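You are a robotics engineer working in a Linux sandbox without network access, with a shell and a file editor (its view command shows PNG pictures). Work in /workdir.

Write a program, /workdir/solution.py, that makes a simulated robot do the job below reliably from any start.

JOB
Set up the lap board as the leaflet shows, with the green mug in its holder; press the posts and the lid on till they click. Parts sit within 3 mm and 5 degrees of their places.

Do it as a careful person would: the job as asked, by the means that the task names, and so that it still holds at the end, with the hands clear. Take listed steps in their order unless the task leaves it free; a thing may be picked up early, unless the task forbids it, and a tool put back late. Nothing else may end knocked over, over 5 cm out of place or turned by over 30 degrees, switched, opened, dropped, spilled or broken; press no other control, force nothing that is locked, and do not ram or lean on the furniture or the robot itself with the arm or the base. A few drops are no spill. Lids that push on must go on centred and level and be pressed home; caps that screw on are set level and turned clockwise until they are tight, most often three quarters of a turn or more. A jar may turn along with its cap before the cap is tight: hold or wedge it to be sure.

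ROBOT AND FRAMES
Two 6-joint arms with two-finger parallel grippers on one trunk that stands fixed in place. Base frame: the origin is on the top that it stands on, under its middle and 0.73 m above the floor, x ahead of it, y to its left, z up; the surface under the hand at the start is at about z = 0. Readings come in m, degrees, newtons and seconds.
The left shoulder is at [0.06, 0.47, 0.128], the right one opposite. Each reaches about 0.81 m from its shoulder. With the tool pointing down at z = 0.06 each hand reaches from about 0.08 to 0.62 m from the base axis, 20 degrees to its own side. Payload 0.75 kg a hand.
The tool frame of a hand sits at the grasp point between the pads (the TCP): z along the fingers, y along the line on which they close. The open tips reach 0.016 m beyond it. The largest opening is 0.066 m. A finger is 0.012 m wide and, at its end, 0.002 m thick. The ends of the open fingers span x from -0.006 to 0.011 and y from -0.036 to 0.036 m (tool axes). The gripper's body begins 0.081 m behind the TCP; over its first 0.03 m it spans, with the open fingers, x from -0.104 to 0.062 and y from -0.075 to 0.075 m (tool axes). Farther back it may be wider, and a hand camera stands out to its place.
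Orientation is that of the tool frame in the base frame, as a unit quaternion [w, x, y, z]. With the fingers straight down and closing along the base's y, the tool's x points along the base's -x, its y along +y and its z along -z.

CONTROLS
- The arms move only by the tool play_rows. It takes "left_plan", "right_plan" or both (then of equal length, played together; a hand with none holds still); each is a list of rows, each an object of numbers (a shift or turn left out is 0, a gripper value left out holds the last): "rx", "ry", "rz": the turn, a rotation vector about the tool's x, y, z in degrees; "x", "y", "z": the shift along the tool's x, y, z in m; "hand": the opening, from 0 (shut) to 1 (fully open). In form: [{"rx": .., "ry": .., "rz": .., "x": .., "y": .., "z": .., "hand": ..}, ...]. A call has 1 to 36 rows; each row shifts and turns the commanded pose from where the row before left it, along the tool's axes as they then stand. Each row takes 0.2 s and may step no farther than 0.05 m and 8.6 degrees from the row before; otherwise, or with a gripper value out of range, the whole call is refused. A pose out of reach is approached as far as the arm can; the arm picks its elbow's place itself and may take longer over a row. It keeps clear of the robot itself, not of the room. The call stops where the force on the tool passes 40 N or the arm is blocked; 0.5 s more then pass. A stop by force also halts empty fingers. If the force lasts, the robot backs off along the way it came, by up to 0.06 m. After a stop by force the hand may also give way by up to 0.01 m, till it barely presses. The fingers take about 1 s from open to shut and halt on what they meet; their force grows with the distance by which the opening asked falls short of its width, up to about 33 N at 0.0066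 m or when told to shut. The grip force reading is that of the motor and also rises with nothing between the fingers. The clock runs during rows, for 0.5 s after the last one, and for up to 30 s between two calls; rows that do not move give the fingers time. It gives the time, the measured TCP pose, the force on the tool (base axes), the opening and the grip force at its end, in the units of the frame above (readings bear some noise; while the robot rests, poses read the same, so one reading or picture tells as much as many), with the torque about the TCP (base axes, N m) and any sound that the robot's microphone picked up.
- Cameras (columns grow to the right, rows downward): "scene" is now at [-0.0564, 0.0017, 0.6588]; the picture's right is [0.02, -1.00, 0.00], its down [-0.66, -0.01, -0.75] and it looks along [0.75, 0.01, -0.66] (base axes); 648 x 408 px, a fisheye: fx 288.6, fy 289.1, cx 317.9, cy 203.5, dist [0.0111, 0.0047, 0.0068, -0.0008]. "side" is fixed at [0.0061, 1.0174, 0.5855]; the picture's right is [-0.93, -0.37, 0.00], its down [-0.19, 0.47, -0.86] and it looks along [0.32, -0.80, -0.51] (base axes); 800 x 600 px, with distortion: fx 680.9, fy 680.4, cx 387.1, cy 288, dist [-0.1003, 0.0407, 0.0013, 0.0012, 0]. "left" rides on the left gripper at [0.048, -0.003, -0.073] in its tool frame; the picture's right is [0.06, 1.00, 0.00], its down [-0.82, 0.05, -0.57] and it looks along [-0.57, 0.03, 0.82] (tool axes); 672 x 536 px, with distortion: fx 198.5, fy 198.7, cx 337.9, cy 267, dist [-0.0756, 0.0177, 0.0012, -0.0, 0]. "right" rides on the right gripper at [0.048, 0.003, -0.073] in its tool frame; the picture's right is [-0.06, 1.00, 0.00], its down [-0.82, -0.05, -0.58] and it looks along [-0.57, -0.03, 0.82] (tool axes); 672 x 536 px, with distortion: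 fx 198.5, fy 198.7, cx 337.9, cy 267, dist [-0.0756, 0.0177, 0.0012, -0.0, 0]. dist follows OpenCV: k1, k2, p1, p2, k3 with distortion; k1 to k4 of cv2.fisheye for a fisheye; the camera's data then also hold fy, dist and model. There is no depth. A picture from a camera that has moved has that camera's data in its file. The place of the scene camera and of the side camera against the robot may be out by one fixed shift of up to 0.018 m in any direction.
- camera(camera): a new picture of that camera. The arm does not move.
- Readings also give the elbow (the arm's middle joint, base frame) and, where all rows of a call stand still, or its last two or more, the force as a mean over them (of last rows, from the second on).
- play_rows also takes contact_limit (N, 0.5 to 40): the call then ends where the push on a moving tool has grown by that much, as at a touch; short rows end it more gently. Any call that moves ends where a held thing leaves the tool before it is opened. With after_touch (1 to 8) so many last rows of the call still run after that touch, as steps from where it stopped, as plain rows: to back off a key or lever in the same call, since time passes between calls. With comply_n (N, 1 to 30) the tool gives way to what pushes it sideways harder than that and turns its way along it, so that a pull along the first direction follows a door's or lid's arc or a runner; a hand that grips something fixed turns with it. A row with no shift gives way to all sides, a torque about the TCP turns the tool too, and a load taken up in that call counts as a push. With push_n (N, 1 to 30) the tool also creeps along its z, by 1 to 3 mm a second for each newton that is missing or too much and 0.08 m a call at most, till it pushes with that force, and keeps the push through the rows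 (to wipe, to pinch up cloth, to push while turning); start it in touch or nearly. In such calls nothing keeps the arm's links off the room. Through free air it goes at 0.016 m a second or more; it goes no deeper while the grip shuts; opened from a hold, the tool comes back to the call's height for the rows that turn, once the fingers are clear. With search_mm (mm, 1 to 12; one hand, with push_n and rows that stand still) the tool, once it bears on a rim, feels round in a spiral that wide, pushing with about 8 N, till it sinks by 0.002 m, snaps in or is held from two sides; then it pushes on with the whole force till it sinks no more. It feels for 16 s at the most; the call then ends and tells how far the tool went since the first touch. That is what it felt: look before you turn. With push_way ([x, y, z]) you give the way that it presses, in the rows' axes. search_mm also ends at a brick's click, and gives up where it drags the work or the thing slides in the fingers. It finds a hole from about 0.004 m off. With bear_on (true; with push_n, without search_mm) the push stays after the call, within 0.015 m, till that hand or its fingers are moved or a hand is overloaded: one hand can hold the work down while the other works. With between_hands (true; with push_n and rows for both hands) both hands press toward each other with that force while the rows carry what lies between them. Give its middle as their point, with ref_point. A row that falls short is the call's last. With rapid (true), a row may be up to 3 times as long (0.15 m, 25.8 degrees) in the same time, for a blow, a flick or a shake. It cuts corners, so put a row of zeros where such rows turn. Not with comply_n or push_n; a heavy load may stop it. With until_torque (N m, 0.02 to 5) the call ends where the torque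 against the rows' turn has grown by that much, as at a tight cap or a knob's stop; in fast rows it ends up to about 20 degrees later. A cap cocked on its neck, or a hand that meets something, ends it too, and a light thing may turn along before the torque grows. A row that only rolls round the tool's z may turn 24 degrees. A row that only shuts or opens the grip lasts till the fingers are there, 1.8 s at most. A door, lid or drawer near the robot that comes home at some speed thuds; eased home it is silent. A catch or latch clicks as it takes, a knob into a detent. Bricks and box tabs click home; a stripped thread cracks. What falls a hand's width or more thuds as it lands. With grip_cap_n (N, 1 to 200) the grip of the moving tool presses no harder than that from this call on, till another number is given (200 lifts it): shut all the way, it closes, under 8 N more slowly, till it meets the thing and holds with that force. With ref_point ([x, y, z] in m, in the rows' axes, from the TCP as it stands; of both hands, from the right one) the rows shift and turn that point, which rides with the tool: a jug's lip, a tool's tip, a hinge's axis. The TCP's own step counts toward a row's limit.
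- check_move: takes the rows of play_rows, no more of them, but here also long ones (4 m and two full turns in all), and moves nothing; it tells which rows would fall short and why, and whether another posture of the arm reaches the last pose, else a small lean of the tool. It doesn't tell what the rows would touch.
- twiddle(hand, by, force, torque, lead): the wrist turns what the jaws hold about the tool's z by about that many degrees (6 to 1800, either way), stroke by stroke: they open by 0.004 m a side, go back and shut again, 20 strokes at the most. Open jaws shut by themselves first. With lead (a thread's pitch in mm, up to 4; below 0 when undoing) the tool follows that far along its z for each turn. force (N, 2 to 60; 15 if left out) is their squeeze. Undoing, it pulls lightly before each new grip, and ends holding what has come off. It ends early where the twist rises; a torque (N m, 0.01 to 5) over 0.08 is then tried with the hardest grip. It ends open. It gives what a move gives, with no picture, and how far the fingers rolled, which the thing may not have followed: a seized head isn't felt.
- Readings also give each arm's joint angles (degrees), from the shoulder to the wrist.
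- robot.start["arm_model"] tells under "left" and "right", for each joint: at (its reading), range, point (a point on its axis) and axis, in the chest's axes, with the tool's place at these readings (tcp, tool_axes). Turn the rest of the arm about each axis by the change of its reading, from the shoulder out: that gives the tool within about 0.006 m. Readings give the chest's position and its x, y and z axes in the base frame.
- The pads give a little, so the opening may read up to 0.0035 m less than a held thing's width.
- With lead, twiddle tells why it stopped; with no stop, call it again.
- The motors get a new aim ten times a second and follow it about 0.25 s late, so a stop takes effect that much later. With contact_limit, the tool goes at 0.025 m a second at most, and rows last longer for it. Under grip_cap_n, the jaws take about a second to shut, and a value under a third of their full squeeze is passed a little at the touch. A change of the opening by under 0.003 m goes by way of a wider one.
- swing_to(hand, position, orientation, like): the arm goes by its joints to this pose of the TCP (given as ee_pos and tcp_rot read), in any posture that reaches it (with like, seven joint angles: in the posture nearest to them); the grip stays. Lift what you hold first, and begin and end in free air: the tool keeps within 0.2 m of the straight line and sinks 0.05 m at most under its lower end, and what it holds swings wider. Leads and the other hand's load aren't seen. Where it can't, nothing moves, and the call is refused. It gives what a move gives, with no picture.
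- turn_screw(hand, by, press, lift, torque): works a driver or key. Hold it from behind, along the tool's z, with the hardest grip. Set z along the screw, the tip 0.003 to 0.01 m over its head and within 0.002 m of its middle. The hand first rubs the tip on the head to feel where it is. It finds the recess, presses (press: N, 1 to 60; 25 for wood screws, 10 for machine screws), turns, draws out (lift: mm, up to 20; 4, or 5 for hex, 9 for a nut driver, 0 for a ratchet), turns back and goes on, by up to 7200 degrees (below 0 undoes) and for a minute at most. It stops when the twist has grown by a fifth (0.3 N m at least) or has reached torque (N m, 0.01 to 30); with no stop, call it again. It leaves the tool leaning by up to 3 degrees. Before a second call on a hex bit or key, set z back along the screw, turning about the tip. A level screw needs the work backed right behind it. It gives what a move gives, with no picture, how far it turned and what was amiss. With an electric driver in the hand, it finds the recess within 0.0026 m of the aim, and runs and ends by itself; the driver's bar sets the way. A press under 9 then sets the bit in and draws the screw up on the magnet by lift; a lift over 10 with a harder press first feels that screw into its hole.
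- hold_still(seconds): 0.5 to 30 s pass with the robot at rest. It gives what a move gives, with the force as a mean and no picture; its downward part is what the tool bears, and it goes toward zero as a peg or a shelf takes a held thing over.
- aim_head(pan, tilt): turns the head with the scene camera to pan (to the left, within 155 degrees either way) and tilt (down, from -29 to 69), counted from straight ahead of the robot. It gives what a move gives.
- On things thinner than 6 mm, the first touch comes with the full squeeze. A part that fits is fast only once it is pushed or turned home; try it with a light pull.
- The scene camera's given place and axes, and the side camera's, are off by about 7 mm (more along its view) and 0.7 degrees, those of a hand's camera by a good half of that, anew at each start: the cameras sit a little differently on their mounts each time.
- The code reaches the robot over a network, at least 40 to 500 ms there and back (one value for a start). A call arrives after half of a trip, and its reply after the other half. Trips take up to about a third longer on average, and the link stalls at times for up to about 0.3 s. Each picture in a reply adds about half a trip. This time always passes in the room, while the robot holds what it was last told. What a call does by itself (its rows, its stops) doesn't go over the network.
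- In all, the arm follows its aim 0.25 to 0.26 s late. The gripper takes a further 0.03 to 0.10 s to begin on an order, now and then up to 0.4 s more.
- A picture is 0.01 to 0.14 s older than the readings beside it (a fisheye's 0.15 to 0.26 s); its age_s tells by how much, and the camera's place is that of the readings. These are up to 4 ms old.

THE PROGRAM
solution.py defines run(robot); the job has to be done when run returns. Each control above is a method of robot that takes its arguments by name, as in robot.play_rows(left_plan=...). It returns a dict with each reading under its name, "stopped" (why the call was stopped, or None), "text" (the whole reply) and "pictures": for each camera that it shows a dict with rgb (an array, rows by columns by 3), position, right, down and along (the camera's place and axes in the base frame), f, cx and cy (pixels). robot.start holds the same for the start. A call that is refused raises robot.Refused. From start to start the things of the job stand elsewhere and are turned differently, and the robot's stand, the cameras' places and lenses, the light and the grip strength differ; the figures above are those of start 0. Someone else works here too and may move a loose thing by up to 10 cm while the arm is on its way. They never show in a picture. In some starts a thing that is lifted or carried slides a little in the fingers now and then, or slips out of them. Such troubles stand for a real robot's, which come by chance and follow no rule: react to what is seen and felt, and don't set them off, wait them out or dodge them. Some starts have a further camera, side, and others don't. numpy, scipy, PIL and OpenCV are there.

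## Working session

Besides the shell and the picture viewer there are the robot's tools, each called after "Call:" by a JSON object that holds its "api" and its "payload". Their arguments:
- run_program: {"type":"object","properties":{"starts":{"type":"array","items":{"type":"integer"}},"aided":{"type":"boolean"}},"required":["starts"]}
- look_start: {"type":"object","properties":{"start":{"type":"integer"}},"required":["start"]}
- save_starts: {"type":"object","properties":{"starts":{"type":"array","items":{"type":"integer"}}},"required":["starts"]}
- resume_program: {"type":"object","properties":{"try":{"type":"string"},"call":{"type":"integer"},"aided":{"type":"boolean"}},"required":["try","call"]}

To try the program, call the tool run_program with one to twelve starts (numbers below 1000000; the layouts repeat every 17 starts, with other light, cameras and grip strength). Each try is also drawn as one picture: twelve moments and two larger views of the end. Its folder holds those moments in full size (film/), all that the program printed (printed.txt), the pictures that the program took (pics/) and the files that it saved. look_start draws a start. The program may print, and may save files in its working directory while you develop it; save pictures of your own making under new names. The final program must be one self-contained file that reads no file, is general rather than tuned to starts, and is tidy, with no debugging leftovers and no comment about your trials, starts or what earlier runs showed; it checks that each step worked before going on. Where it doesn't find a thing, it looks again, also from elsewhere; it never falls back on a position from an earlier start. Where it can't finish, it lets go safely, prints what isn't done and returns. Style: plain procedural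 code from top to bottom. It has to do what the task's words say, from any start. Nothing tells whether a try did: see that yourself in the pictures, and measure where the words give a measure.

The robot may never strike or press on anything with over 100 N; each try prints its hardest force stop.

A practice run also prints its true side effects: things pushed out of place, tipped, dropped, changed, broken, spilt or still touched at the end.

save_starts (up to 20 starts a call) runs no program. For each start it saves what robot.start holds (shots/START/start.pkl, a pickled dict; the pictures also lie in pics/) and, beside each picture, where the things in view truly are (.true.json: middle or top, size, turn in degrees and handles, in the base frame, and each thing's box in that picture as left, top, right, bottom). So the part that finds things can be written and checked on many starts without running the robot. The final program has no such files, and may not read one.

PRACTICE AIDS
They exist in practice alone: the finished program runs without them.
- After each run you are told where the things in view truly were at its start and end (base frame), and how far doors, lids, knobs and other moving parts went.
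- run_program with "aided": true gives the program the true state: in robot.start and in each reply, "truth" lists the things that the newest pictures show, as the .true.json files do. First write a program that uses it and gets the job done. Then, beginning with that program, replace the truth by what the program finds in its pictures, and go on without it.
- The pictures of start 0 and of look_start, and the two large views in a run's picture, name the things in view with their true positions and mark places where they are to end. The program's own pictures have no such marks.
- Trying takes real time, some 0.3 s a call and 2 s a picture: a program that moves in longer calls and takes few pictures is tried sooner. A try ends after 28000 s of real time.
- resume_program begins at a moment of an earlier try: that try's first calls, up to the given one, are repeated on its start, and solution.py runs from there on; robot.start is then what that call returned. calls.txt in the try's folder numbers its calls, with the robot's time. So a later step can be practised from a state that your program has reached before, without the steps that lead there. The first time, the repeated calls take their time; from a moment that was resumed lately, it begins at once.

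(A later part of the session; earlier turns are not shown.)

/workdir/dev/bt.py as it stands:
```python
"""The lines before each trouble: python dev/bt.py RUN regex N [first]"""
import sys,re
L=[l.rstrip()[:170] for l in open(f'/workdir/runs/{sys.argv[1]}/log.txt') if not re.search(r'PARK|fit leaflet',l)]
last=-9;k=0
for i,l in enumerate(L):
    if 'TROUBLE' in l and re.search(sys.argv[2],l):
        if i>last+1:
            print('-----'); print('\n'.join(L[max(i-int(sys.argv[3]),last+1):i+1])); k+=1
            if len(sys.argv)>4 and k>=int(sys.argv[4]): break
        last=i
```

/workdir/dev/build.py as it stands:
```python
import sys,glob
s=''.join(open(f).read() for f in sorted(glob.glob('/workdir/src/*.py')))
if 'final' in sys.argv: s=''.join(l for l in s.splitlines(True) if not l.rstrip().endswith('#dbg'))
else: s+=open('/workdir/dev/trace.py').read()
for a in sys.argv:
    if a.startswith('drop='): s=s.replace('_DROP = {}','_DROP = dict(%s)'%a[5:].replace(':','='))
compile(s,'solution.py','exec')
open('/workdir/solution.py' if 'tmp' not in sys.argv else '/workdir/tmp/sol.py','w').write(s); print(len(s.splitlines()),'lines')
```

Call:
{"api": "run_program", "payload": {"starts": [102,103,104,105,106,107,108,109,110,111]}}

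```text
start 102: the program ran to its end; ended at 741 s after 485 calls; force stops 0; side effects: none; picture: runs/015_start102/film.png
truly, at the start (base frame, m): lap board middle [0.297, 0.054, 0.014], turned -179.0 degrees; holder ring middle [0.47, 0.519, 0.008], turned 31.0 degrees; grip pad middle [0.502, -0.334, 0.006], turned -47.0 degrees; trial mug middle [0.403, -0.169, 0.063], turned 132.0 degrees; long straw middle [0.344, -0.337, 0.1], turned -92.0 degrees; scoop bowl middle [0.277, 0.293, 0.023], turned -2.0 degrees; pill cup middle [0.498, 0.39, 0.019], turned -41.0 degrees; thick-handled spoon middle [0.227, -0.207, 0.013], turned 178.0 degrees; holder post middle [0.193, 0.39, 0.04], turned 113.0 degrees; holder post middle [0.202, 0.21, 0.04], turned 85.0 degrees; holder post middle [0.389, 0.313, 0.04], turned 128.0 degrees; mug lid middle [0.158, -0.304, 0.016], turned -70.0 degrees; straw block middle [0.344, -0.337, 0.023], turned -92.0 degrees; leaflet middle [0.604, 0.074, 0.133], turned -90.0 degrees
truly, at the end (base frame, m): lap board middle [0.297, 0.054, 0.014], turned -179.0 degrees; holder ring middle [0.209, 0.046, 0.084], turned -59.0 degrees; grip pad middle [0.199, 0.04, 0.024], turned 4.0 degrees; trial mug middle [0.2, 0.04, 0.092], turned -159.0 degrees; long straw middle [0.2, 0.041, 0.128], turned -51.0 degrees; scoop bowl middle [0.397, 0.021, 0.041], turned 51.0 degrees; pill cup middle [0.3, -0.017, 0.037], turned -104.0 degrees; thick-handled spoon middle [0.356, 0.127, 0.031], turned -178.0 degrees; holder post middle [0.149, 0.068, 0.058], turned 104.0 degrees; holder post middle [0.248, 0.07, 0.058], turned 65.0 degrees; holder post middle [0.2, -0.017, 0.058], turned 39.0 degrees; mug lid middle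 [0.2, 0.04, 0.163], turned 1.0 degrees; straw block middle [0.343, -0.336, 0.023], turned -92.0 degrees; cutlery grip middle [0.35, -0.726, 0.054], turned -99.0 degrees
The lap board is set up.

start 103: the program ran to its end; ended at 1020 s after 721 calls; force stops 0; side effects: none; picture: runs/015_start103/film.png
truly, at the start (base frame, m): lap board middle [0.289, -0.006, 0.014], turned -85.0 degrees; holder ring middle [0.341, 0.441, 0.008], turned 51.0 degrees; grip pad middle [0.293, -0.282, 0.006], turned -92.0 degrees; trial mug middle [0.416, -0.438, 0.063], turned -29.0 degrees; long straw middle [0.288, -0.465, 0.1], turned -112.0 degrees; scoop bowl middle [0.34, 0.262, 0.023], turned -93.0 degrees; pill cup middle [0.508, 0.265, 0.019], turned 146.0 degrees; thick-handled spoon middle [0.525, -0.285, 0.013], turned -170.0 degrees; holder post middle [0.185, 0.32, 0.04], turned 89.0 degrees; holder post middle [0.088, 0.242, 0.04], turned -92.0 degrees; holder post middle [0.128, 0.363, 0.04], turned -15.0 degrees; mug lid middle [0.055, -0.277, 0.016], turned 1.0 degrees; leaflet middle [0.559, -0.021, 0.133], turned -88.0 degrees; straw block middle [0.288, -0.465, 0.023], turned -112.0 degrees
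truly, at the end (base frame, m): lap board middle [0.288, -0.006, 0.014], turned -85.0 degrees; holder ring middle [0.303, -0.094, 0.084], turned 35.0 degrees; grip pad middle [0.309, -0.102, 0.024], turned -77.0 degrees; trial mug middle [0.311, -0.104, 0.092], turned 38.0 degrees; long straw middle [0.31, -0.103, 0.128], turned -54.0 degrees; scoop bowl middle [0.312, 0.097, 0.041], turned -87.0 degrees; pill cup middle [0.358, 0.003, 0.037], turned -158.0 degrees; thick-handled spoon middle [0.21, 0.047, 0.031], turned -84.0 degrees; holder post middle [0.366, -0.097, 0.058], turned -165.0 degrees; holder post middle [0.286, -0.155, 0.058], turned -175.0 degrees; holder post middle [0.277, -0.056, 0.058], turned 119.0 degrees; mug lid middle [0.311, -0.104, 0.163], turned -31.0 degrees; straw block middle [0.288, -0.465, 0.023], turned -112.0 degrees
Trouble: the post does not go into its place
Trouble: the spoon is not in the fingers as it should be
Trouble: the left hand does not get to its place
The lap board is set up.

start 104: the program ran to its end; ended at 664 s after 468 calls; force stops 0; side effects: none; picture: runs/015_start104/film.png
truly, at the start (base frame, m): lap board middle [0.242, 0.023, 0.014], turned -179.0 degrees; holder ring middle [0.45, 0.428, 0.008], turned 148.0 degrees; grip pad middle [0.431, -0.478, 0.006], turned -167.0 degrees; trial mug middle [0.185, -0.314, 0.063], turned 86.0 degrees; long straw middle [0.419, -0.339, 0.1], turned -118.0 degrees; scoop bowl middle [0.326, 0.26, 0.023], turned -92.0 degrees; pill cup middle [0.134, 0.354, 0.019], turned -80.0 degrees; thick-handled spoon middle [0.228, -0.183, 0.013], turned 0.0 degrees; holder post middle [0.414, 0.199, 0.04], turned 76.0 degrees; holder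 post middle [0.152, 0.164, 0.04], turned -8.0 degrees; holder post middle [0.56, 0.304, 0.04], turned -129.0 degrees; mug lid middle [0.304, -0.287, 0.016], turned -106.0 degrees; leaflet middle [0.547, 0.057, 0.133], turned -90.0 degrees; straw block middle [0.419, -0.339, 0.023], turned -118.0 degrees
truly, at the end (base frame, m): lap board middle [0.242, 0.023, 0.014], turned -179.0 degrees; holder ring middle [0.134, 0.014, 0.084], turned 61.0 degrees; grip pad middle [0.145, 0.009, 0.024], turned -106.0 degrees; trial mug middle [0.143, 0.008, 0.092], turned 74.0 degrees; long straw middle [0.144, 0.008, 0.128], turned -58.0 degrees; scoop bowl middle [0.343, -0.009, 0.041], turned -49.0 degrees; pill cup middle [0.244, -0.047, 0.037], turned -8.0 degrees; thick-handled spoon middle [0.301, 0.097, 0.031], turned -179.0 degrees; holder post middle [0.193, 0.038, 0.058], turned -12.0 degrees; holder post middle [0.146, -0.048, 0.058], turned -7.0 degrees; holder post middle [0.095, 0.036, 0.058], turned 122.0 degrees; mug lid middle [0.143, 0.008, 0.163], turned -64.0 degrees; straw block middle [0.419, -0.339, 0.023], turned -118.0 degrees
The lap board is set up.

start 105: the program ran to its end; ended at 737 s after 464 calls; force stops 0; side effects: none; picture: runs/015_start105/film.png
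truly, at the start (base frame, m): lap board middle [0.324, 0.078, 0.014], turned -89.0 degrees; holder ring middle [0.082, 0.263, 0.008], turned 109.0 degrees; grip pad middle [0.146, -0.08, 0.006], turned 172.0 degrees; trial mug middle [0.393, -0.366, 0.063], turned -106.0 degrees; long straw middle [0.231, -0.228, 0.1], turned -53.0 degrees; scoop bowl middle [0.364, 0.369, 0.023], turned -4.0 degrees; pill cup middle [0.313, 0.539, 0.019], turned -144.0 degrees; thick-handled spoon middle [0.354, -0.146, 0.013], turned 3.0 degrees; holder post middle [0.227, 0.343, 0.04], turned 122.0 degrees; holder post middle [0.573, 0.358, 0.04], turned 43.0 degrees; holder post middle [0.231, 0.393, 0.04], turned -81.0 degrees; mug lid middle [0.101, -0.321, 0.016], turned 50.0 degrees; straw block middle [0.231, -0.228, 0.023], turned -53.0 degrees; leaflet middle [0.569, -0.033, 0.133], turned -92.0 degrees
truly, at the end (base frame, m): lap board middle [0.323, 0.078, 0.014], turned -89.0 degrees; holder ring middle [0.332, -0.029, 0.084], turned 151.0 degrees; grip pad middle [0.337, -0.02, 0.024], turned -127.0 degrees; trial mug middle [0.337, -0.02, 0.092], turned -27.0 degrees; long straw middle [0.337, -0.019, 0.128], turned -49.0 degrees; scoop bowl middle [0.356, 0.179, 0.041], turned -12.0 degrees; pill cup middle [0.394, 0.081, 0.037], turned -134.0 degrees; thick-handled spoon middle [0.251, 0.136, 0.031], turned -90.0 degrees; holder post middle [0.394, -0.019, 0.058], turned 163.0 degrees; holder post middle [0.309, -0.069, 0.058], turned -26.0 degrees; holder post middle [0.307, 0.029, 0.058], turned -120.0 degrees; mug lid middle [0.337, -0.02, 0.163], turned -29.0 degrees; cutlery grip middle [0.35, -0.726, 0.054], turned -99.0 degrees; straw block middle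 [0.229, -0.228, 0.023], turned -53.0 degrees
The lap board is set up.

start 106: the program ran to its end; ended at 641 s after 478 calls; force stops 0; side effects: none; picture: runs/015_start106/film.png
truly, at the start (base frame, m): lap board middle [0.196, -0.028, 0.014], turned 86.0 degrees; holder ring middle [0.445, 0.415, 0.008], turned 88.0 degrees; grip pad middle [0.431, -0.454, 0.006], turned 106.0 degrees; trial mug middle [0.503, -0.326, 0.063], turned 141.0 degrees; long straw middle [0.329, -0.374, 0.1], turned -67.0 degrees; scoop bowl middle [0.338, 0.247, 0.023], turned -69.0 degrees; pill cup middle [0.169, 0.239, 0.019], turned -113.0 degrees; thick-handled spoon middle [0.322, -0.268, 0.013], turned 0.0 degrees; holder post middle [0.279, 0.405, 0.04], turned 74.0 degrees; holder post middle [0.474, 0.272, 0.04], turned -143.0 degrees; holder post middle [0.158, 0.383, 0.04], turned 45.0 degrees; mug lid middle [0.142, -0.301, 0.016], turned -75.0 degrees; straw block middle [0.329, -0.374, 0.023], turned -67.0 degrees; leaflet middle [0.541, -0.025, 0.133], turned -89.0 degrees; cutlery grip middle [0.35, -0.826, 0.054], turned -99.0 degrees
truly, at the end (base frame, m): lap board middle [0.196, -0.028, 0.014], turned 86.0 degrees; holder ring middle [0.195, 0.079, 0.084], turned -34.0 degrees; grip pad middle [0.19, 0.071, 0.024], turned -179.0 degrees; trial mug middle [0.189, 0.07, 0.092], turned 150.0 degrees; long straw middle [0.19, 0.07, 0.128], turned -4.0 degrees; scoop bowl middle [0.154, -0.124, 0.041], turned -163.0 degrees; pill cup middle [0.125, -0.025, 0.037], turned -167.0 degrees; thick-handled spoon middle [0.263, -0.093, 0.031], turned 87.0 degrees; holder post middle [0.215, 0.02, 0.058], turned 31.0 degrees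; holder post middle [0.133, 0.075, 0.058], turned 124.0 degrees; holder post middle [0.221, 0.118, 0.058], turned -48.0 degrees; mug lid middle [0.189, 0.07, 0.163], turned -19.0 degrees; straw block middle [0.328, -0.376, 0.023], turned -67.0 degrees
The lap board is set up.

start 107: the program ran to its end; ended at 775 s after 499 calls; force stops 0; side effects: none; picture: runs/015_start107/film.png
truly, at the start (base frame, m): lap board middle [0.258, 0.083, 0.014], turned 90.0 degrees; holder ring middle [0.333, 0.545, 0.008], turned 7.0 degrees; grip pad middle [0.263, -0.423, 0.006], turned -155.0 degrees; trial mug middle [0.129, -0.265, 0.063], turned -132.0 degrees; long straw middle [0.365, -0.292, 0.1], turned -100.0 degrees; scoop bowl middle [0.394, 0.357, 0.023], turned -88.0 degrees; pill cup middle [0.202, 0.406, 0.019], turned -76.0 degrees; thick-handled spoon middle [0.261, -0.135, 0.013], turned 1.0 degrees; holder post middle [0.447, 0.199, 0.04], turned 47.0 degrees; holder post middle [0.429, 0.133, 0.04], turned -67.0 degrees; holder post middle [0.462, 0.489, 0.04], turned 56.0 degrees; mug lid middle [0.261, -0.241, 0.016], turned -102.0 degrees; straw block middle [0.365, -0.292, 0.023], turned -100.0 degrees; leaflet middle [0.587, 0.128, 0.133], turned -91.0 degrees
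truly, at the end (base frame, m): lap board middle [0.258, 0.083, 0.014], turned 90.0 degrees; holder ring middle [0.251, 0.191, 0.084], turned -30.0 degrees; grip pad middle [0.246, 0.181, 0.024], turned 165.0 degrees; trial mug middle [0.245, 0.182, 0.092], turned -47.0 degrees; long straw middle [0.245, 0.182, 0.128], turned 12.0 degrees; scoop bowl middle [0.222, -0.017, 0.041], turned 155.0 degrees; pill cup middle [0.188, 0.081, 0.037], turned -129.0 degrees; thick-handled spoon middle [0.329, 0.024, 0.031], turned 90.0 degrees; holder post middle [0.189, 0.182, 0.058], turned 76.0 degrees; holder post middle [0.275, 0.231, 0.058], turned -106.0 degrees; holder post middle [0.274, 0.132, 0.058], turned -5.0 degrees; mug lid middle [0.245, 0.182, 0.163], turned 7.0 degrees; straw block middle [0.364, -0.293, 0.023], turned -100.0 degrees; cutlery grip middle [0.35, -0.726, 0.054], turned -99.0 degrees
Trouble: the mug is not between the fingers
The lap board is set up.

start 108: the program ran to its end; ended at 698 s after 464 calls; force stops 0; side effects: none; picture: runs/015_start108/film.png
truly, at the start (base frame, m): lap board middle [0.341, 0.006, 0.014], turned -96.0 degrees; holder ring middle [0.115, 0.319, 0.008], turned 115.0 degrees; grip pad middle [0.337, -0.487, 0.006], turned -7.0 degrees; trial mug middle [0.404, -0.381, 0.063], turned 61.0 degrees; long straw middle [0.249, -0.436, 0.1], turned -93.0 degrees; scoop bowl middle [0.365, 0.301, 0.023], turned -120.0 degrees; pill cup middle [0.555, 0.267, 0.019], turned -39.0 degrees; thick-handled spoon middle [0.307, -0.229, 0.013], turned -3.0 degrees; holder post middle [0.361, 0.456, 0.04], turned 127.0 degrees; holder post middle [0.077, 0.045, 0.04], turned 21.0 degrees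; holder post middle [0.51, 0.331, 0.04], turned 73.0 degrees; mug lid middle [0.276, -0.345, 0.016], turned -6.0 degrees; leaflet middle [0.596, -0.037, 0.133], turned -88.0 degrees; straw block middle [0.249, -0.436, 0.023], turned -93.0 degrees
truly, at the end (base frame, m): lap board middle [0.341, 0.007, 0.014], turned -96.0 degrees; holder ring middle [0.353, -0.093, 0.084], turned -97.0 degrees; grip pad middle [0.341, -0.092, 0.024], turned 127.0 degrees; trial mug middle [0.343, -0.093, 0.092], turned 74.0 degrees; long straw middle [0.343, -0.093, 0.128], turned -49.0 degrees; scoop bowl middle [0.387, 0.103, 0.041], turned -179.0 degrees; pill cup middle [0.411, 0.001, 0.037], turned -88.0 degrees; thick-handled spoon middle [0.276, 0.075, 0.031], turned -97.0 degrees; holder post middle [0.319, -0.04, 0.058], turned 65.0 degrees; holder post middle [0.399, -0.098, 0.058], turned -45.0 degrees; holder post middle [0.308, -0.138, 0.058], turned 37.0 degrees; mug lid middle [0.343, -0.093, 0.163], turned 9.0 degrees; straw block middle [0.249, -0.436, 0.023], turned -93.0 degrees
The lap board is set up.

start 109: the program ran to its end; ended at 763 s after 468 calls; force stops 0; side effects: none; picture: runs/015_start109/film.png
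truly, at the start (base frame, m): lap board middle [0.337, -0.03, 0.014], turned -89.0 degrees; holder ring middle [0.408, 0.459, 0.008], turned -126.0 degrees; grip pad middle [0.36, -0.354, 0.006], turned -10.0 degrees; trial mug middle [0.211, -0.451, 0.063], turned -48.0 degrees; long straw middle [0.215, -0.327, 0.1], turned -101.0 degrees; scoop bowl middle [0.369, 0.268, 0.023], turned 86.0 degrees; pill cup middle [0.469, 0.264, 0.019], turned 81.0 degrees; thick-handled spoon middle [0.311, -0.252, 0.013], turned -4.0 degrees; holder post middle [0.175, 0.343, 0.04], turned 100.0 degrees; holder post middle [0.194, 0.228, 0.04], turned 64.0 degrees; holder post middle [0.139, 0.018, 0.04], turned 1.0 degrees; mug lid middle [0.555, -0.402, 0.016], turned 54.0 degrees; straw block middle [0.215, -0.327, 0.023], turned -101.0 degrees; leaflet middle [0.576, -0.007, 0.133], turned -89.0 degrees; cutlery grip middle [0.35, -0.826, 0.054], turned -99.0 degrees
truly, at the end (base frame, m): lap board middle [0.337, -0.03, 0.014], turned -89.0 degrees; holder ring middle [0.361, -0.128, 0.084], turned -89.0 degrees; grip pad middle [0.351, -0.126, 0.024], turned 18.0 degrees; trial mug middle [0.35, -0.128, 0.092], turned -56.0 degrees; long straw middle [0.349, -0.129, 0.128], turned -89.0 degrees; scoop bowl middle [0.369, 0.072, 0.041], turned 108.0 degrees; pill cup middle [0.406, -0.025, 0.037], turned 21.0 degrees; thick-handled spoon middle [0.264, 0.03, 0.031], turned -89.0 degrees; holder post middle [0.321, -0.078, 0.058], turned 70.0 degrees; holder post middle [0.407, -0.126, 0.058], turned -29.0 degrees; holder post middle [0.323, -0.177, 0.058], turned 21.0 degrees; mug lid middle [0.35, -0.128, 0.163], turned 94.0 degrees; straw block middle [0.214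, -0.328, 0.023], turned -101.0 degrees
Trouble: stopped in row 8 (right hand): the held thing left the tool; the commanded pose is now the measured one
The lap board is set up.

start 110: the program ran to its end; ended at 653 s after 456 calls; force stops 0; side effects: none; picture: runs/015_start110/film.png
truly, at the start (base frame, m): lap board middle [0.349, 0.074, 0.014], turned -88.0 degrees; holder ring middle [0.213, 0.555, 0.008], turned 105.0 degrees; grip pad middle [0.264, -0.295, 0.006], turned -126.0 degrees; trial mug middle [0.245, -0.423, 0.063], turned 35.0 degrees; long straw middle [0.364, -0.301, 0.1], turned -80.0 degrees; scoop bowl middle [0.307, 0.388, 0.023], turned -96.0 degrees; pill cup middle [0.499, 0.33, 0.019], turned -123.0 degrees; thick-handled spoon middle [0.303, -0.164, 0.013], turned -1.0 degrees; holder post middle [0.105, 0.117, 0.04], turned -167.0 degrees; holder post middle [0.529, 0.261, 0.04], turned -157.0 degrees; holder post middle [0.432, 0.455, 0.04], turned -55.0 degrees; mug lid middle [0.12, -0.183, 0.016], turned -93.0 degrees; straw block middle [0.364, -0.301, 0.023], turned -80.0 degrees; leaflet middle [0.589, -0.039, 0.133], turned -90.0 degrees
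truly, at the end (base frame, m): lap board middle [0.349, 0.074, 0.014], turned -88.0 degrees; holder ring middle [0.375, -0.023, 0.084], turned -88.0 degrees; grip pad middle [0.364, -0.024, 0.024], turned -115.0 degrees; trial mug middle [0.365, -0.024, 0.092], turned 165.0 degrees; long straw middle [0.365, -0.025, 0.128], turned -53.0 degrees; scoop bowl middle [0.38, 0.175, 0.041], turned -84.0 degrees; pill cup middle [0.418, 0.079, 0.037], turned -71.0 degrees; thick-handled spoon middle [0.275, 0.131, 0.031], turned -88.0 degrees; holder post middle [0.338, -0.074, 0.058], turned 176.0 degrees; holder post middle [0.334, 0.025, 0.058], turned 165.0 degrees; holder post middle [0.422, -0.022, 0.058], turned -104.0 degrees; mug lid middle [0.365, -0.024, 0.163], turned -123.0 degrees; straw block middle [0.364, -0.301, 0.023], turned -80.0 degrees; cutlery grip middle [0.35, -0.726, 0.054], turned -99.0 degrees
The lap board is set up.

start 111: the program ran to its end; ended at 721 s after 461 calls; force stops 0; side effects: none; picture: runs/015_start111/film.png
truly, at the start (base frame, m): lap board middle [0.36, 0.082, 0.014], turned -88.0 degrees; holder ring middle [0.381, 0.563, 0.008], turned 76.0 degrees; grip pad middle [0.324, -0.266, 0.006], turned -34.0 degrees; trial mug middle [0.197, -0.354, 0.063], turned 119.0 degrees; long straw middle [0.333, -0.382, 0.1], turned -104.0 degrees; scoop bowl middle [0.255, 0.359, 0.023], turned -89.0 degrees; pill cup middle [0.444, 0.353, 0.019], turned -99.0 degrees; thick-handled spoon middle [0.482, -0.256, 0.013], turned 143.0 degrees; holder post middle [0.277, 0.476, 0.04], turned 98.0 degrees; holder post middle [0.125, 0.128, 0.04], turned 136.0 degrees; holder post middle [0.161, 0.298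, 0.04], turned -144.0 degrees; mug lid middle [0.092, -0.186, 0.016], turned -68.0 degrees; straw block middle [0.333, -0.382, 0.023], turned -104.0 degrees; leaflet middle [0.612, 0.067, 0.133], turned -92.0 degrees
truly, at the end (base frame, m): lap board middle [0.36, 0.082, 0.014], turned -88.0 degrees; holder ring middle [0.37, -0.007, 0.084], turned 32.0 degrees; grip pad middle [0.376, -0.015, 0.024], turned -22.0 degrees; trial mug middle [0.375, -0.017, 0.092], turned -155.0 degrees; long straw middle [0.374, -0.018, 0.128], turned -68.0 degrees; scoop bowl middle [0.39, 0.183, 0.041], turned -49.0 degrees; pill cup middle [0.43, 0.085, 0.037], turned -45.0 degrees; thick-handled spoon middle [0.285, 0.141, 0.031], turned -88.0 degrees; holder post middle [0.349, -0.066, 0.058], turned -40.0 degrees; holder post middle [0.432, -0.013, 0.058], turned 78.0 degrees; holder post middle [0.345, 0.033, 0.058], turned -82.0 degrees; mug lid middle [0.375, -0.017, 0.163], turned -95.0 degrees; straw block middle [0.333, -0.382, 0.023], turned -104.0 degrees; cutlery grip middle [0.35, -0.726, 0.054], turned -99.0 degrees
The lap board is set up.
```

```bash
cd /workdir; python dev/score.py <<'EOF'
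102 297 54 -179 199 40 200 40 200 41 397 21 300 -17 356 127 -178 149 68 248 70 200 -17 200 40
103 288 -6 -85 309 -102 311 -104 310 -103 312 97 358 3 210 47 -84 366 -97 286 -155 277 -56 311 -104
104 242 23 -179 145 9 143 8 144 8 343 -9 244 -47 301 97 -179 193 38 146 -48 95 36 143 8
105 323 78 -89 337 -20 337 -20 337 -19 356 179 394 81 251 136 -90 394 -19 309 -69 307 29 337 -20
106 196 -28 86 190 71 189 70 190 70 154 -124 125 -25 263 -93 87 215 20 133 75 221 118 189 70
107 258 83 90 246 181 245 182 245 182 222 -17 188 81 329 24 90 189 182 275 231 274 132 245 182
108 341 7 -96 341 -92 343 -93 343 -93 387 103 411 1 276 75 -97 319 -40 399 -98 308 -138 343 -93
109 337 -30 -89 351 -126 350 -128 349 -129 369 72 406 -25 264 30 -89 321 -78 407 -126 323 -177 350 -128
110 349 74 -88 364 -24 365 -24 365 -25 380 175 418 79 275 131 -88 338 -74 334 25 422 -22 365 -24
111 360 82 -88 376 -15 375 -17 374 -18 390 183 430 85 285 141 -88 349 -66 432 -13 345 33 375 -17
EOF
ls runs/015_start103 runs/015_start103/pics | head -30; head -c 1500 runs/015_start103/calls.txt; grep -n "left the tool" runs/015_start109/calls.txt | cut -c1-300
```

```text
102 pad 0.3 mug 1.0 straw 1.2 bowl 0.5 cup 1.1 spoon 0.5 lid 1.0 posts(3) 0.3 spoon [-0.5  0.1] yaw 1 
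103 pad 0.8 mug 2.0 straw 0.6 bowl 1.7 cup 0.6 spoon 1.0 lid 2.0 posts(3) 0.6 spoon [-0.4 -0.9] yaw 1 
104 pad 0.5 mug 1.7 straw 0.9 bowl 0.9 cup 1.8 spoon 0.9 lid 1.7 posts(3) 0.4 spoon [-0.3 -0.8] yaw -0 
105 pad 0.5 mug 0.5 straw 0.8 bowl 0.5 cup 1.0 spoon 1.3 lid 0.5 posts(3) 0.5 spoon [0.9 0.9] yaw -1 
106 pad 0.2 mug 1.2 straw 0.9 bowl 1.3 cup 0.6 spoon 1.1 lid 1.2 posts(3) 0.5 spoon [-0.9  0.5] yaw 1 
107 pad 0.5 mug 1.2 straw 1.2 bowl 0.7 cup 0.8 spoon 0.9 lid 1.2 posts(3) 0.4 spoon [0.8 0.5] yaw 0 
108 pad 1.1 mug 1.4 straw 1.4 bowl 0.8 cup 0.4 spoon 0.8 lid 1.4 posts(3) 0.4 spoon [-0.8  0.2] yaw -1 
109 pad 1.3 mug 0.9 straw 2.3 bowl 1.3 cup 1.4 spoon 0.7 lid 0.9 posts(3) 0.5 spoon [-0.7  0.3] yaw 0 
110 pad 0.7 mug 0.5 straw 1.4 bowl 0.6 cup 1.2 spoon 0.3 lid 0.5 posts(3) 0.6 spoon [ 0.3 -0.1] yaw -0 
111 pad 0.7 mug 1.7 straw 3.0 bowl 1.0 cup 1.8 spoon 1.7 lid 1.7 posts(3) 0.4 spoon [-1.7 -0.5] yaw -0 
runs/015_start103:
calls.txt
film
film.png
pics
printed.txt
solution.py

runs/015_start103/pics:
000_left.json
000_left.png
000_right.json
000_right.png
000_scene.json
000_scene.png
000_side.json
000_side.png
011_scene.json
011_scene.png
013_scene.json
013_scene.png
017_left.json
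017_left.png
021_left.json
021_left.png
024_left.json
024_left.png
028_left.json
028_left.png
032_left.json
1 1.3 s aim_head
2 2.4 s play_rows
3 3.3 s swing_to
4 6.3 s play_rows
5 8.4 s play_rows
6 9.3 s swing_to
7 12.4 s play_rows
8 13.6 s hold_still
9 13.8 s camera
10 18.7 s hold_still
11 18.9 s camera
12 22.8 s play_rows
13 24.0 s hold_still
14 24.2 s camera
15 28.5 s play_rows
16 29.7 s hold_still
17 29.9 s camera
18 32.9 s play_rows
19 34.1 s hold_still
20 34.4 s camera
21 38.2 s play_rows
22 39.4 s hold_still
23 39.6 s camera
24 45.0 s play_rows
25 46.1 s hold_still
26 46.3 s camera
27 49.6 s play_rows
28 50.8 s hold_still
29 51.0 s camera
30 58.0 s play_rows
31 61.4 s play_rows
32 62.6 s hold_still
33 62.8 s camera
34 68.0 s play_rows
35 69.2 s hold_still
36 69.4 s camera
37 72.8 s play_rows
38 74.0 s hold_still
39 74.2 s camera
40 79.9 s play_rows
41 81.1 s hold_still
42 81.3 s camera
43 85.4 s play_rows
44 86.6 s hold_still
45 86.8 s camera
46 90.5 s play_rows
47 91.6 s hold_still
48 91.8 s camera
49 97.7 s play_rows
50 98.9 s hold_still
51 99.1 s camera
52 102.3 s play_rows
53 105.5 s play_rows
54 106.7 s hold_still
55 107.0 s camera
56 108.6 s play_rows
57 109.8 s play_rows
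58 111.2 s play_rows
59 112.3 s hold_still
60 112.5 s camera
61 113.8 s play_rows
62 114.9 s play_rows
63 116.5 s play_rows
64 118.8 s play_rows
65 120.0 s hold_still
66 120.2 s camera
67 123.1 s play_rows
68 124.2 s hold_still
69 124.5 s camera
70 125.9 s play_rows
71 127.0 s play_rows
72 128.2 s hold_still
73 128.4 s camera
74 129.8 s play_rows
75 130.9 s play_rows
76 132.0 s play_rows
77 133.3 s pl
```

View /workdir/runs/015_start103/film.png

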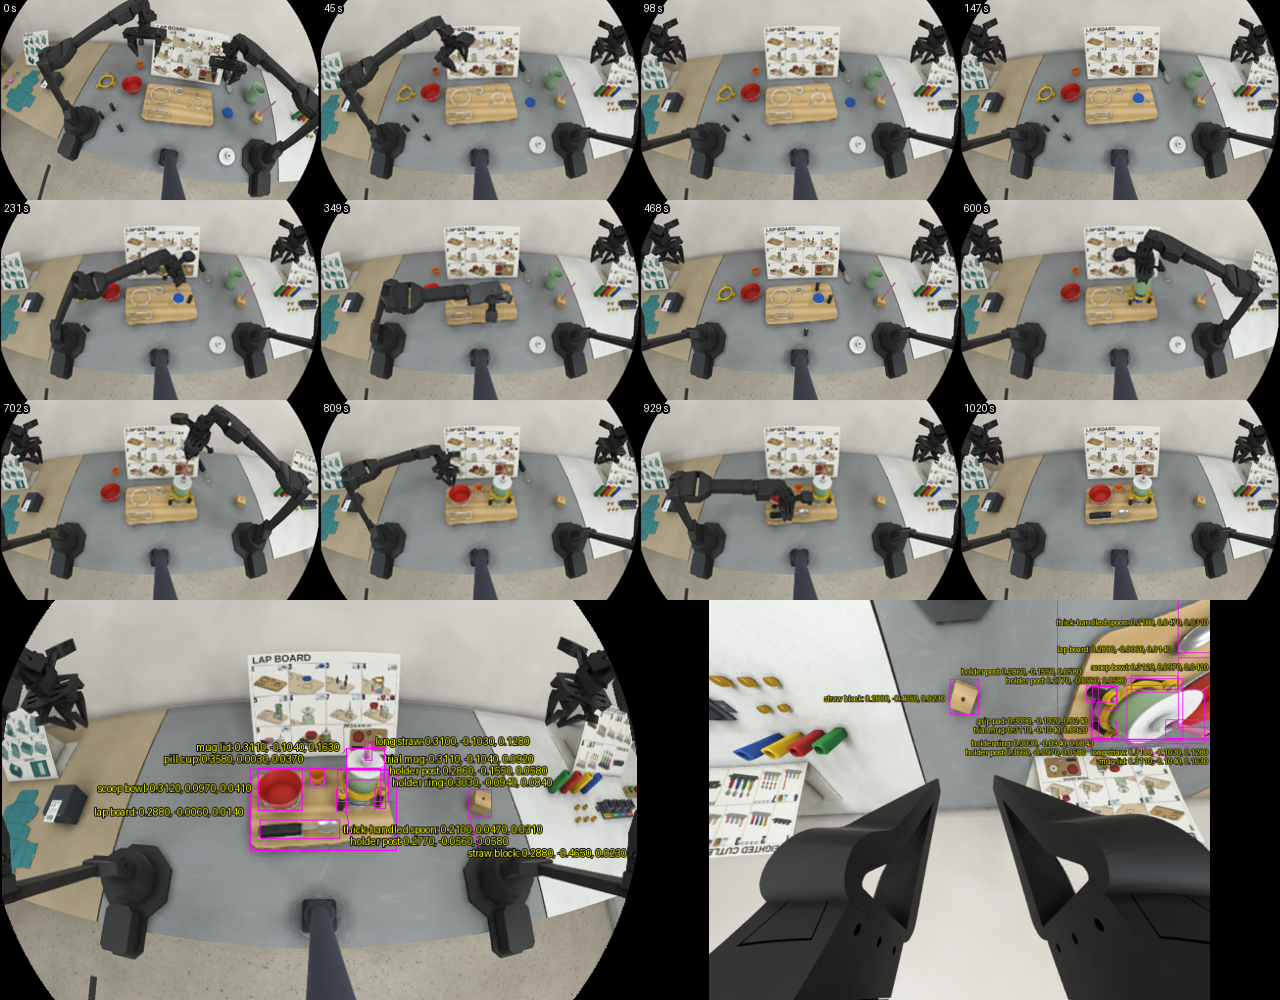

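```bash
cd /workdir && python dev/build.py
```

```text
1539 lines
```

Call:
{"api": "run_program", "payload": {"starts": [103,109,111], "aided": true}}

```text
start 103: the program ran to its end; ended at 799 s after 547 calls; force stops 0; side effects: none; picture: runs/016_start103/film.png
truly, at the start (base frame, m): lap board middle [0.289, -0.006, 0.014], turned -85.0 degrees; holder ring middle [0.341, 0.441, 0.008], turned 51.0 degrees; grip pad middle [0.293, -0.282, 0.006], turned -92.0 degrees; trial mug middle [0.416, -0.438, 0.063], turned -29.0 degrees; long straw middle [0.288, -0.465, 0.1], turned -112.0 degrees; scoop bowl middle [0.34, 0.262, 0.023], turned -93.0 degrees; pill cup middle [0.508, 0.265, 0.019], turned 146.0 degrees; thick-handled spoon middle [0.525, -0.285, 0.013], turned -170.0 degrees; holder post middle [0.185, 0.32, 0.04], turned 89.0 degrees; holder post middle [0.088, 0.242, 0.04], turned -92.0 degrees; holder post middle [0.128, 0.363, 0.04], turned -15.0 degrees; mug lid middle [0.055, -0.277, 0.016], turned 1.0 degrees; leaflet middle [0.559, -0.021, 0.133], turned -88.0 degrees; straw block middle [0.288, -0.465, 0.023], turned -112.0 degrees
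truly, at the end (base frame, m): lap board middle [0.288, -0.006, 0.014], turned -85.0 degrees; holder ring middle [0.302, -0.093, 0.084], turned 35.0 degrees; grip pad middle [0.308, -0.102, 0.024], turned -76.0 degrees; trial mug middle [0.309, -0.103, 0.092], turned 38.0 degrees; long straw middle [0.308, -0.104, 0.128], turned -53.0 degrees; scoop bowl middle [0.313, 0.097, 0.041], turned -86.0 degrees; pill cup middle [0.357, 0.004, 0.037], turned -159.0 degrees; thick-handled spoon middle [0.21, 0.049, 0.031], turned -85.0 degrees; holder post middle [0.365, -0.097, 0.058], turned -155.0 degrees; holder post middle [0.285, -0.154, 0.058], turned -177.0 degrees; holder post middle [0.276, -0.056, 0.058], turned -125.0 degrees; mug lid middle [0.309, -0.103, 0.163], turned -34.0 degrees; straw block middle [0.287, -0.465, 0.023], turned -112.0 degrees
Trouble: the spoon is not in the fingers as it should be
The lap board is set up.

start 109: the program ran to its end; ended at 830 s after 511 calls; force stops 0; side effects: none; picture: runs/016_start109/film.png
truly, at the start (base frame, m): lap board middle [0.337, -0.03, 0.014], turned -89.0 degrees; holder ring middle [0.408, 0.459, 0.008], turned -126.0 degrees; grip pad middle [0.36, -0.354, 0.006], turned -10.0 degrees; trial mug middle [0.211, -0.451, 0.063], turned -48.0 degrees; long straw middle [0.215, -0.327, 0.1], turned -101.0 degrees; scoop bowl middle [0.369, 0.268, 0.023], turned 86.0 degrees; pill cup middle [0.469, 0.264, 0.019], turned 81.0 degrees; thick-handled spoon middle [0.311, -0.252, 0.013], turned -4.0 degrees; holder post middle [0.175, 0.343, 0.04], turned 100.0 degrees; holder post middle [0.194, 0.228, 0.04], turned 64.0 degrees; holder post middle [0.139, 0.018, 0.04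], turned 1.0 degrees; mug lid middle [0.555, -0.402, 0.016], turned 54.0 degrees; straw block middle [0.215, -0.327, 0.023], turned -101.0 degrees; leaflet middle [0.576, -0.007, 0.133], turned -89.0 degrees; cutlery grip middle [0.35, -0.826, 0.054], turned -99.0 degrees
truly, at the end (base frame, m): lap board middle [0.337, -0.029, 0.014], turned -89.0 degrees; holder ring middle [0.361, -0.127, 0.084], turned -89.0 degrees; grip pad middle [0.35, -0.128, 0.024], turned 18.0 degrees; trial mug middle [0.349, -0.127, 0.092], turned -64.0 degrees; long straw middle [0.349, -0.126, 0.128], turned -98.0 degrees; scoop bowl middle [0.369, 0.072, 0.041], turned 106.0 degrees; pill cup middle [0.407, -0.027, 0.037], turned 11.0 degrees; thick-handled spoon middle [0.264, 0.03, 0.031], turned -89.0 degrees; holder post middle [0.321, -0.078, 0.058], turned 100.0 degrees; holder post middle [0.407, -0.126, 0.058], turned -28.0 degrees; holder post middle [0.322, -0.177, 0.058], turned 21.0 degrees; mug lid middle [0.349, -0.127, 0.163], turned 94.0 degrees; straw block middle [0.215, -0.327, 0.023], turned -101.0 degrees
Trouble: stopped in row 3 (right hand): the held thing left the tool; the commanded pose is now the measured one
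The lap board is set up.

start 111: the program ran to its end; ended at 731 s after 464 calls; force stops 0; side effects: none; picture: runs/016_start111/film.png
truly, at the start (base frame, m): lap board middle [0.36, 0.082, 0.014], turned -88.0 degrees; holder ring middle [0.381, 0.563, 0.008], turned 76.0 degrees; grip pad middle [0.324, -0.266, 0.006], turned -34.0 degrees; trial mug middle [0.197, -0.354, 0.063], turned 119.0 degrees; long straw middle [0.333, -0.382, 0.1], turned -104.0 degrees; scoop bowl middle [0.255, 0.359, 0.023], turned -89.0 degrees; pill cup middle [0.444, 0.353, 0.019], turned -99.0 degrees; thick-handled spoon middle [0.482, -0.256, 0.013], turned 143.0 degrees; holder post middle [0.277, 0.476, 0.04], turned 98.0 degrees; holder post middle [0.125, 0.128, 0.04], turned 136.0 degrees; holder post middle [0.161, 0.298, 0.04], turned -144.0 degrees; mug lid middle [0.092, -0.186, 0.016], turned -68.0 degrees; straw block middle [0.333, -0.382, 0.023], turned -104.0 degrees; leaflet middle [0.612, 0.067, 0.133], turned -92.0 degrees
truly, at the end (base frame, m): lap board middle [0.36, 0.082, 0.014], turned -88.0 degrees; holder ring middle [0.37, -0.007, 0.084], turned 32.0 degrees; grip pad middle [0.375, -0.016, 0.024], turned -22.0 degrees; trial mug middle [0.376, -0.017, 0.092], turned -147.0 degrees; long straw middle [0.376, -0.018, 0.128], turned -65.0 degrees; scoop bowl middle [0.391, 0.183, 0.041], turned -47.0 degrees; pill cup middle [0.431, 0.085, 0.037], turned -46.0 degrees; thick-handled spoon middle [0.286, 0.14, 0.031], turned -88.0 degrees; holder post middle [0.349, -0.066, 0.058], turned -40.0 degrees; holder post middle [0.432, -0.014, 0.058], turned 78.0 degrees; holder post middle [0.345, 0.033, 0.058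], turned -82.0 degrees; mug lid middle [0.376, -0.017, 0.163], turned -95.0 degrees; straw block middle [0.332, -0.382, 0.023], turned -104.0 degrees; cutlery grip middle [0.35, -0.726, 0.054], turned -99.0 degrees
The lap board is set up.
```

```bash
cd /workdir && python dev/score.py 016_start103 016_start109 016_start111; python dev/bt.py 016_start103 'not in the fingers' 22 first | cut -c1-210; python dev/bt.py 016_start109 'left the tool' 10 first | cut -c1-210
```

```text
016_start103 pad 0.8 mug 0.7 straw 1.8 bowl 0.7 cup 1.6 spoon 1.8 lid 0.7 posts(3) 0.5 spoon [-1.7 -0.6] yaw -0 
016_start109 pad 1.0 mug 1.1 straw 1.4 bowl 1.6 cup 0.8 spoon 0.1 lid 1.1 posts(3) 0.4 spoon [-0.1 -0. ] yaw 0 
016_start111 pad 0.5 mug 1.5 straw 2.5 bowl 0.5 cup 1.7 spoon 0.6 lid 1.5 posts(3) 0.5 spoon [-0.6  0.1] yaw 0 
-----
[472 692]     move r 3 at [ 505.  -291.6   15. ] miss [1.  0.8 3. ] [ 0.08 -0.34  0.04 -0.31 -0.23  0.41] F [0.5 0.8 1. ] open 37.4
[474 693] LOOK right v474
[474 693]   fit spoon share 0.84 n 69 moved [ 1.6  0.3 -0.6 -0.   0.1 -0. ] ERR [-0.4 -3.9 -1.6] yaw -0.3 tilt 0.2/0 z [0.0, 0.025]
[475 695]     move r 2 at [ 506.5 -291.    14.5] miss [1.  1.1 2.2] [ 0.01 -0.12 -0.27  0.38  0.18 -0.51] F [-2.8 -0.9  0.5] open 37.4
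[476 696]     move r 2 at [ 506.3 -290.9   12.9] miss [0.6 1.1 0.6] [ 0.03  0.   -0.09  0.24 -0.13 -0.1 ] F [1.3 0.8 1.1] open 37.4
[477 697]     move r 2 at [ 505.6 -292.1   12.6] miss [ 0.  -0.1  0.1] [-0.02 -0.02  0.01  0.06 -0.02 -0.17] F [-1.  0. -1.] open 37.4
[477 697]    settle 3 miss [0.1 0.  0.6] [-0.   0.1  0.1] bias [ 0.04  0.06  0.19  0.04 -0.04  0.09]
[478 698]    fingers (0,) -> 7.8 32.7
[479 700]     move r 8 at [ 504.4 -292.9   60. ] miss [-1.1 -0.4 -2.6] [-0.06  0.17  0.21  0.27 -0.12 -0.57] F [ 0.2  0.3 -3.4] open 7.8
[481 702] LOOK right v481
[481 702]   fit spoon share 0.63 n 25 moved [-0.2 -0.1 -0.  -0.1  0.1  0. ] ERR [-0.3 -4.4 -0. ] yaw -0.9 tilt 0.5/0 z [0.047, 0.073]
[481 702]   fit spoon share 0.95 n 23 moved [ 1.4 -0.2 -2.6 -0.1  0.6  0. ] ERR [-2.7 -4.9  1.4] yaw -0.9 tilt 1.0/0 z [0.047, 0.073]
[481 702] PLACE right board
[483 712]     move r 41 at [211.6  29.6  58.6] miss [0.4 0.9 1.8] [ 0.02  0.14 -0.7  -0.36  0.79  0.11] F [-0.1  0.   0.1] open 7.8
[485 713] LOOK right v485
[485 713]   fit spoon share 0.32 n 19 moved [-0.1  0.4 -0.  -0.3  0.  -0.2] ERR [-0.1 -2.8  0.9] yaw -0.6 tilt 0.4/0 z [0.045, 0.071]
[485 713]   fit spoon share 0.44 n 19 moved [ 0.1  0.2 -0.6 -0.2  0.2 -0.4] ERR [ 0.2 -3.2  1.3] yaw -0.5 tilt 0.5/0 z [0.045, 0.071]
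[485 713]   fit spoon share 0.42 n 19 moved [ 0.1  0.1 -4.6 -0.4  0.2 -0.3] ERR [ 0.2 -3.2  1.3] yaw -0.5 tilt 0.5/0 z [0.045, 0.071]
[485 713]   fit spoon share 0.38 n 18 moved [-0.6  0.1 -4.5 -0.3 12.2 -0.3] ERR [ 0.3 -3.3  1.2] yaw -0.5 tilt 0.5/0 z [0.045, 0.071]
[485 713]   fit spoon share 0.45 n 19 moved [  1.    0.2  -4.5  -0.4 -11.8  -0.4] ERR [ 0.1 -3.3  1.3] yaw -0.4 tilt 0.5/0 z [0.045, 0.071]
[485 713]   fit spoon share 0.44 n 28 moved [-0.9 -1.9 -0.2 -0.1 -2.6 -0.3] ERR [ 2.2 -2.9  6.3] yaw -0.5 tilt 30.3/0 z [0.045, 0.071]
[485 713]   fit spoon share 0.28 n 23 moved [-0.5  0.8  0.3 -0.2 -7.9 -0.2] ERR [-0.6 -0.8 -8.4] yaw -0.8 tilt 20.4/0 z [0.045, 0.071]
[485 713] TROUBLE place the spoon is not in the fingers as it should be
-----
[71 142]     move r 2 at [ 350.4 -129.2   46.5] miss [ 0.8 -0.2  0.3] [-0.19  0.06 -0.16  0.22  0.12 -0.2 ] F [ 0.7 -0.1  1.4] open 55.3
[71 142]    settle 1 miss [ 0.9 -0.1  1. ] [-0.   0.4 -0. ] bias [-0.    0.04 -0.05  0.05  0.31 -0.02]
[73 143] LOOK right v073
[73 143]   fit pad share 0.99 n 152 moved [-0.  -0.   0.  -0.   0.1  0. ] ERR [-0.1 -1.4  0.2] yaw 0.0 tilt 0.5/0 z [0.031, 0.042]
[73 143]   fit pad share 0.99 n 155 moved [-0.1 -0.   0.1 -0.1  0.1  0. ] ERR [-0.  -1.4  0.1] yaw 0.0 tilt 0.5/0 z [0.031, 0.042]
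[73 143]   fit board share 0.99 n 256 moved [ 0.1 -0.5 -0.   0.2 -0.  -0. ] ERR [ 0.7 -0.8  1.3] yaw -0.6 tilt 0.2/0 z [0.0, 0.028]
[74 145]     move r 2 at [ 350.2 -129.8   41.9] miss [ 0.5 -0.2 -1. ] [-0.02  0.03  0.17 -0.13 -0.33  0.05] F [1.2 2.  0. ] open 55.3
[74 145]    settle 1 miss [ 0.6 -0.2 -0.6] [-0.1 -0.   0. ] bias [-0.01  0.05  0.01  0.    0.2  -0.01]
[74 145] SEAT right
[75 146] TEXT play_rows stopped in row 3 (right hand): the held thing left the tool; the commanded pose is now the measured one stopped in row 3 (right hand): the held th
[75 146] TROUBLE seat stopped in row 3 (right hand): the held thing left the tool; the commanded pose is now the measured oneTraceback (most recent call last):
  File "/workdir/dev/bt.py", line 9, in <module>
    if len(sys.argv)>4 and k>=int(sys.argv[4]): break
                              ~~~^^^^^^^^^^^^^
ValueError: invalid literal for int() with base 10: 'first'
Traceback (most recent call last):
  File "/workdir/dev/bt.py", line 9, in <module>
    if len(sys.argv)>4 and k>=int(sys.argv[4]): break
                              ~~~^^^^^^^^^^^^^
ValueError: invalid literal for int() with base 10: 'first'
```

```bash
cd /workdir && ls runs/015_start103/pics/*.png | xargs -n1 basename | sed 's/.png//' | tr '\n' ' '; grep -n "plan " runs/016_start103/log.txt | cut -c1-150
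```

```text
000_left 000_right 000_scene 000_side 011_scene 013_scene 017_left 021_left 024_left 028_left 032_left 036_left 041_right 045_right 049_right 053_right 057_right 061_right 065_scene 070_right 076_right 083_right 086_right 091_right 100_right 105_right 108_scene 113_left 118_left 124_left 128_left 132_left 147_scene 151_left 157_left 162_left 166_left 169_left 183_scene 187_left 191_left 199_left 203_left 206_left 211_left 228_left 233_left 248_left 252_left 272_left 276_left 296_left 301_left 318_left 324_left 343_left 346_left 350_left 361_scene 365_right 369_right 373_right 377_right 380_right 391_scene 395_left 399_left 404_left 407_left 411_left 428_left 431_scene 435_right 439_right 445_right 448_right 452_right 466_right 470_right 473_scene 477_right 481_right 486_right 489_right 493_right 506_scene 510_right 514_right 519_right 522_right 526_right 544_right 547_scene 551_left 555_left 560_left 563_left 567_left 572_left 577_left 580_scene 584_left 588_left 593_left 596_left 600_left 608_left 611_left 616_left 619_scene 623_right 627_right 631_right 635_right 641_right 644_right 649_right 664_scene 668_left 672_left 676_left 679_left 683_left 689_left 699_left 708_left 713_left 723_scene 727_right 733_right 737_right 740_right 744_right 755_right 762_right 767_right 770_scene 136:[52 104]    plan right pad cost 1.8 tilt 0 [ 0.  0. 10.]
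208:[87 150]    plan left post cost 4.7 tilt 30 [-0. -0. 38.]
278:[123 207]    plan left post cost 3.9 tilt 25 [ 0.  0. 38.]
345:[156 261]    plan left post cost 4.0 tilt -10 [ 0.  0. 38.]
518:[240 376]    plan left ring cost 7.4 tilt 15 [37. 21.  8.]
590:[277 430]    plan right mug cost 2.2 tilt 4 [ -7.  38. 110.]
676:[321 486]    plan right lid cost 7.4 tilt 0 [ 0.  0. 19.]
740:[351 527]    plan right straw cost 1.9 tilt 15 [ -0.  -0. 172.]
816:[389 581]    plan left cup cost 2.3 tilt 15 [ 0.  0. 26.]
888:[423 630]    plan left bowl cost 6.1 tilt 15 [33. 39. 31.]
973:[463 680]    plan right spoon cost 22.7 tilt 25 [64.  0. 12.]
1053:[505 744]    plan left spoon cost 6.2 tilt 0 [39.  0. 17.]
```

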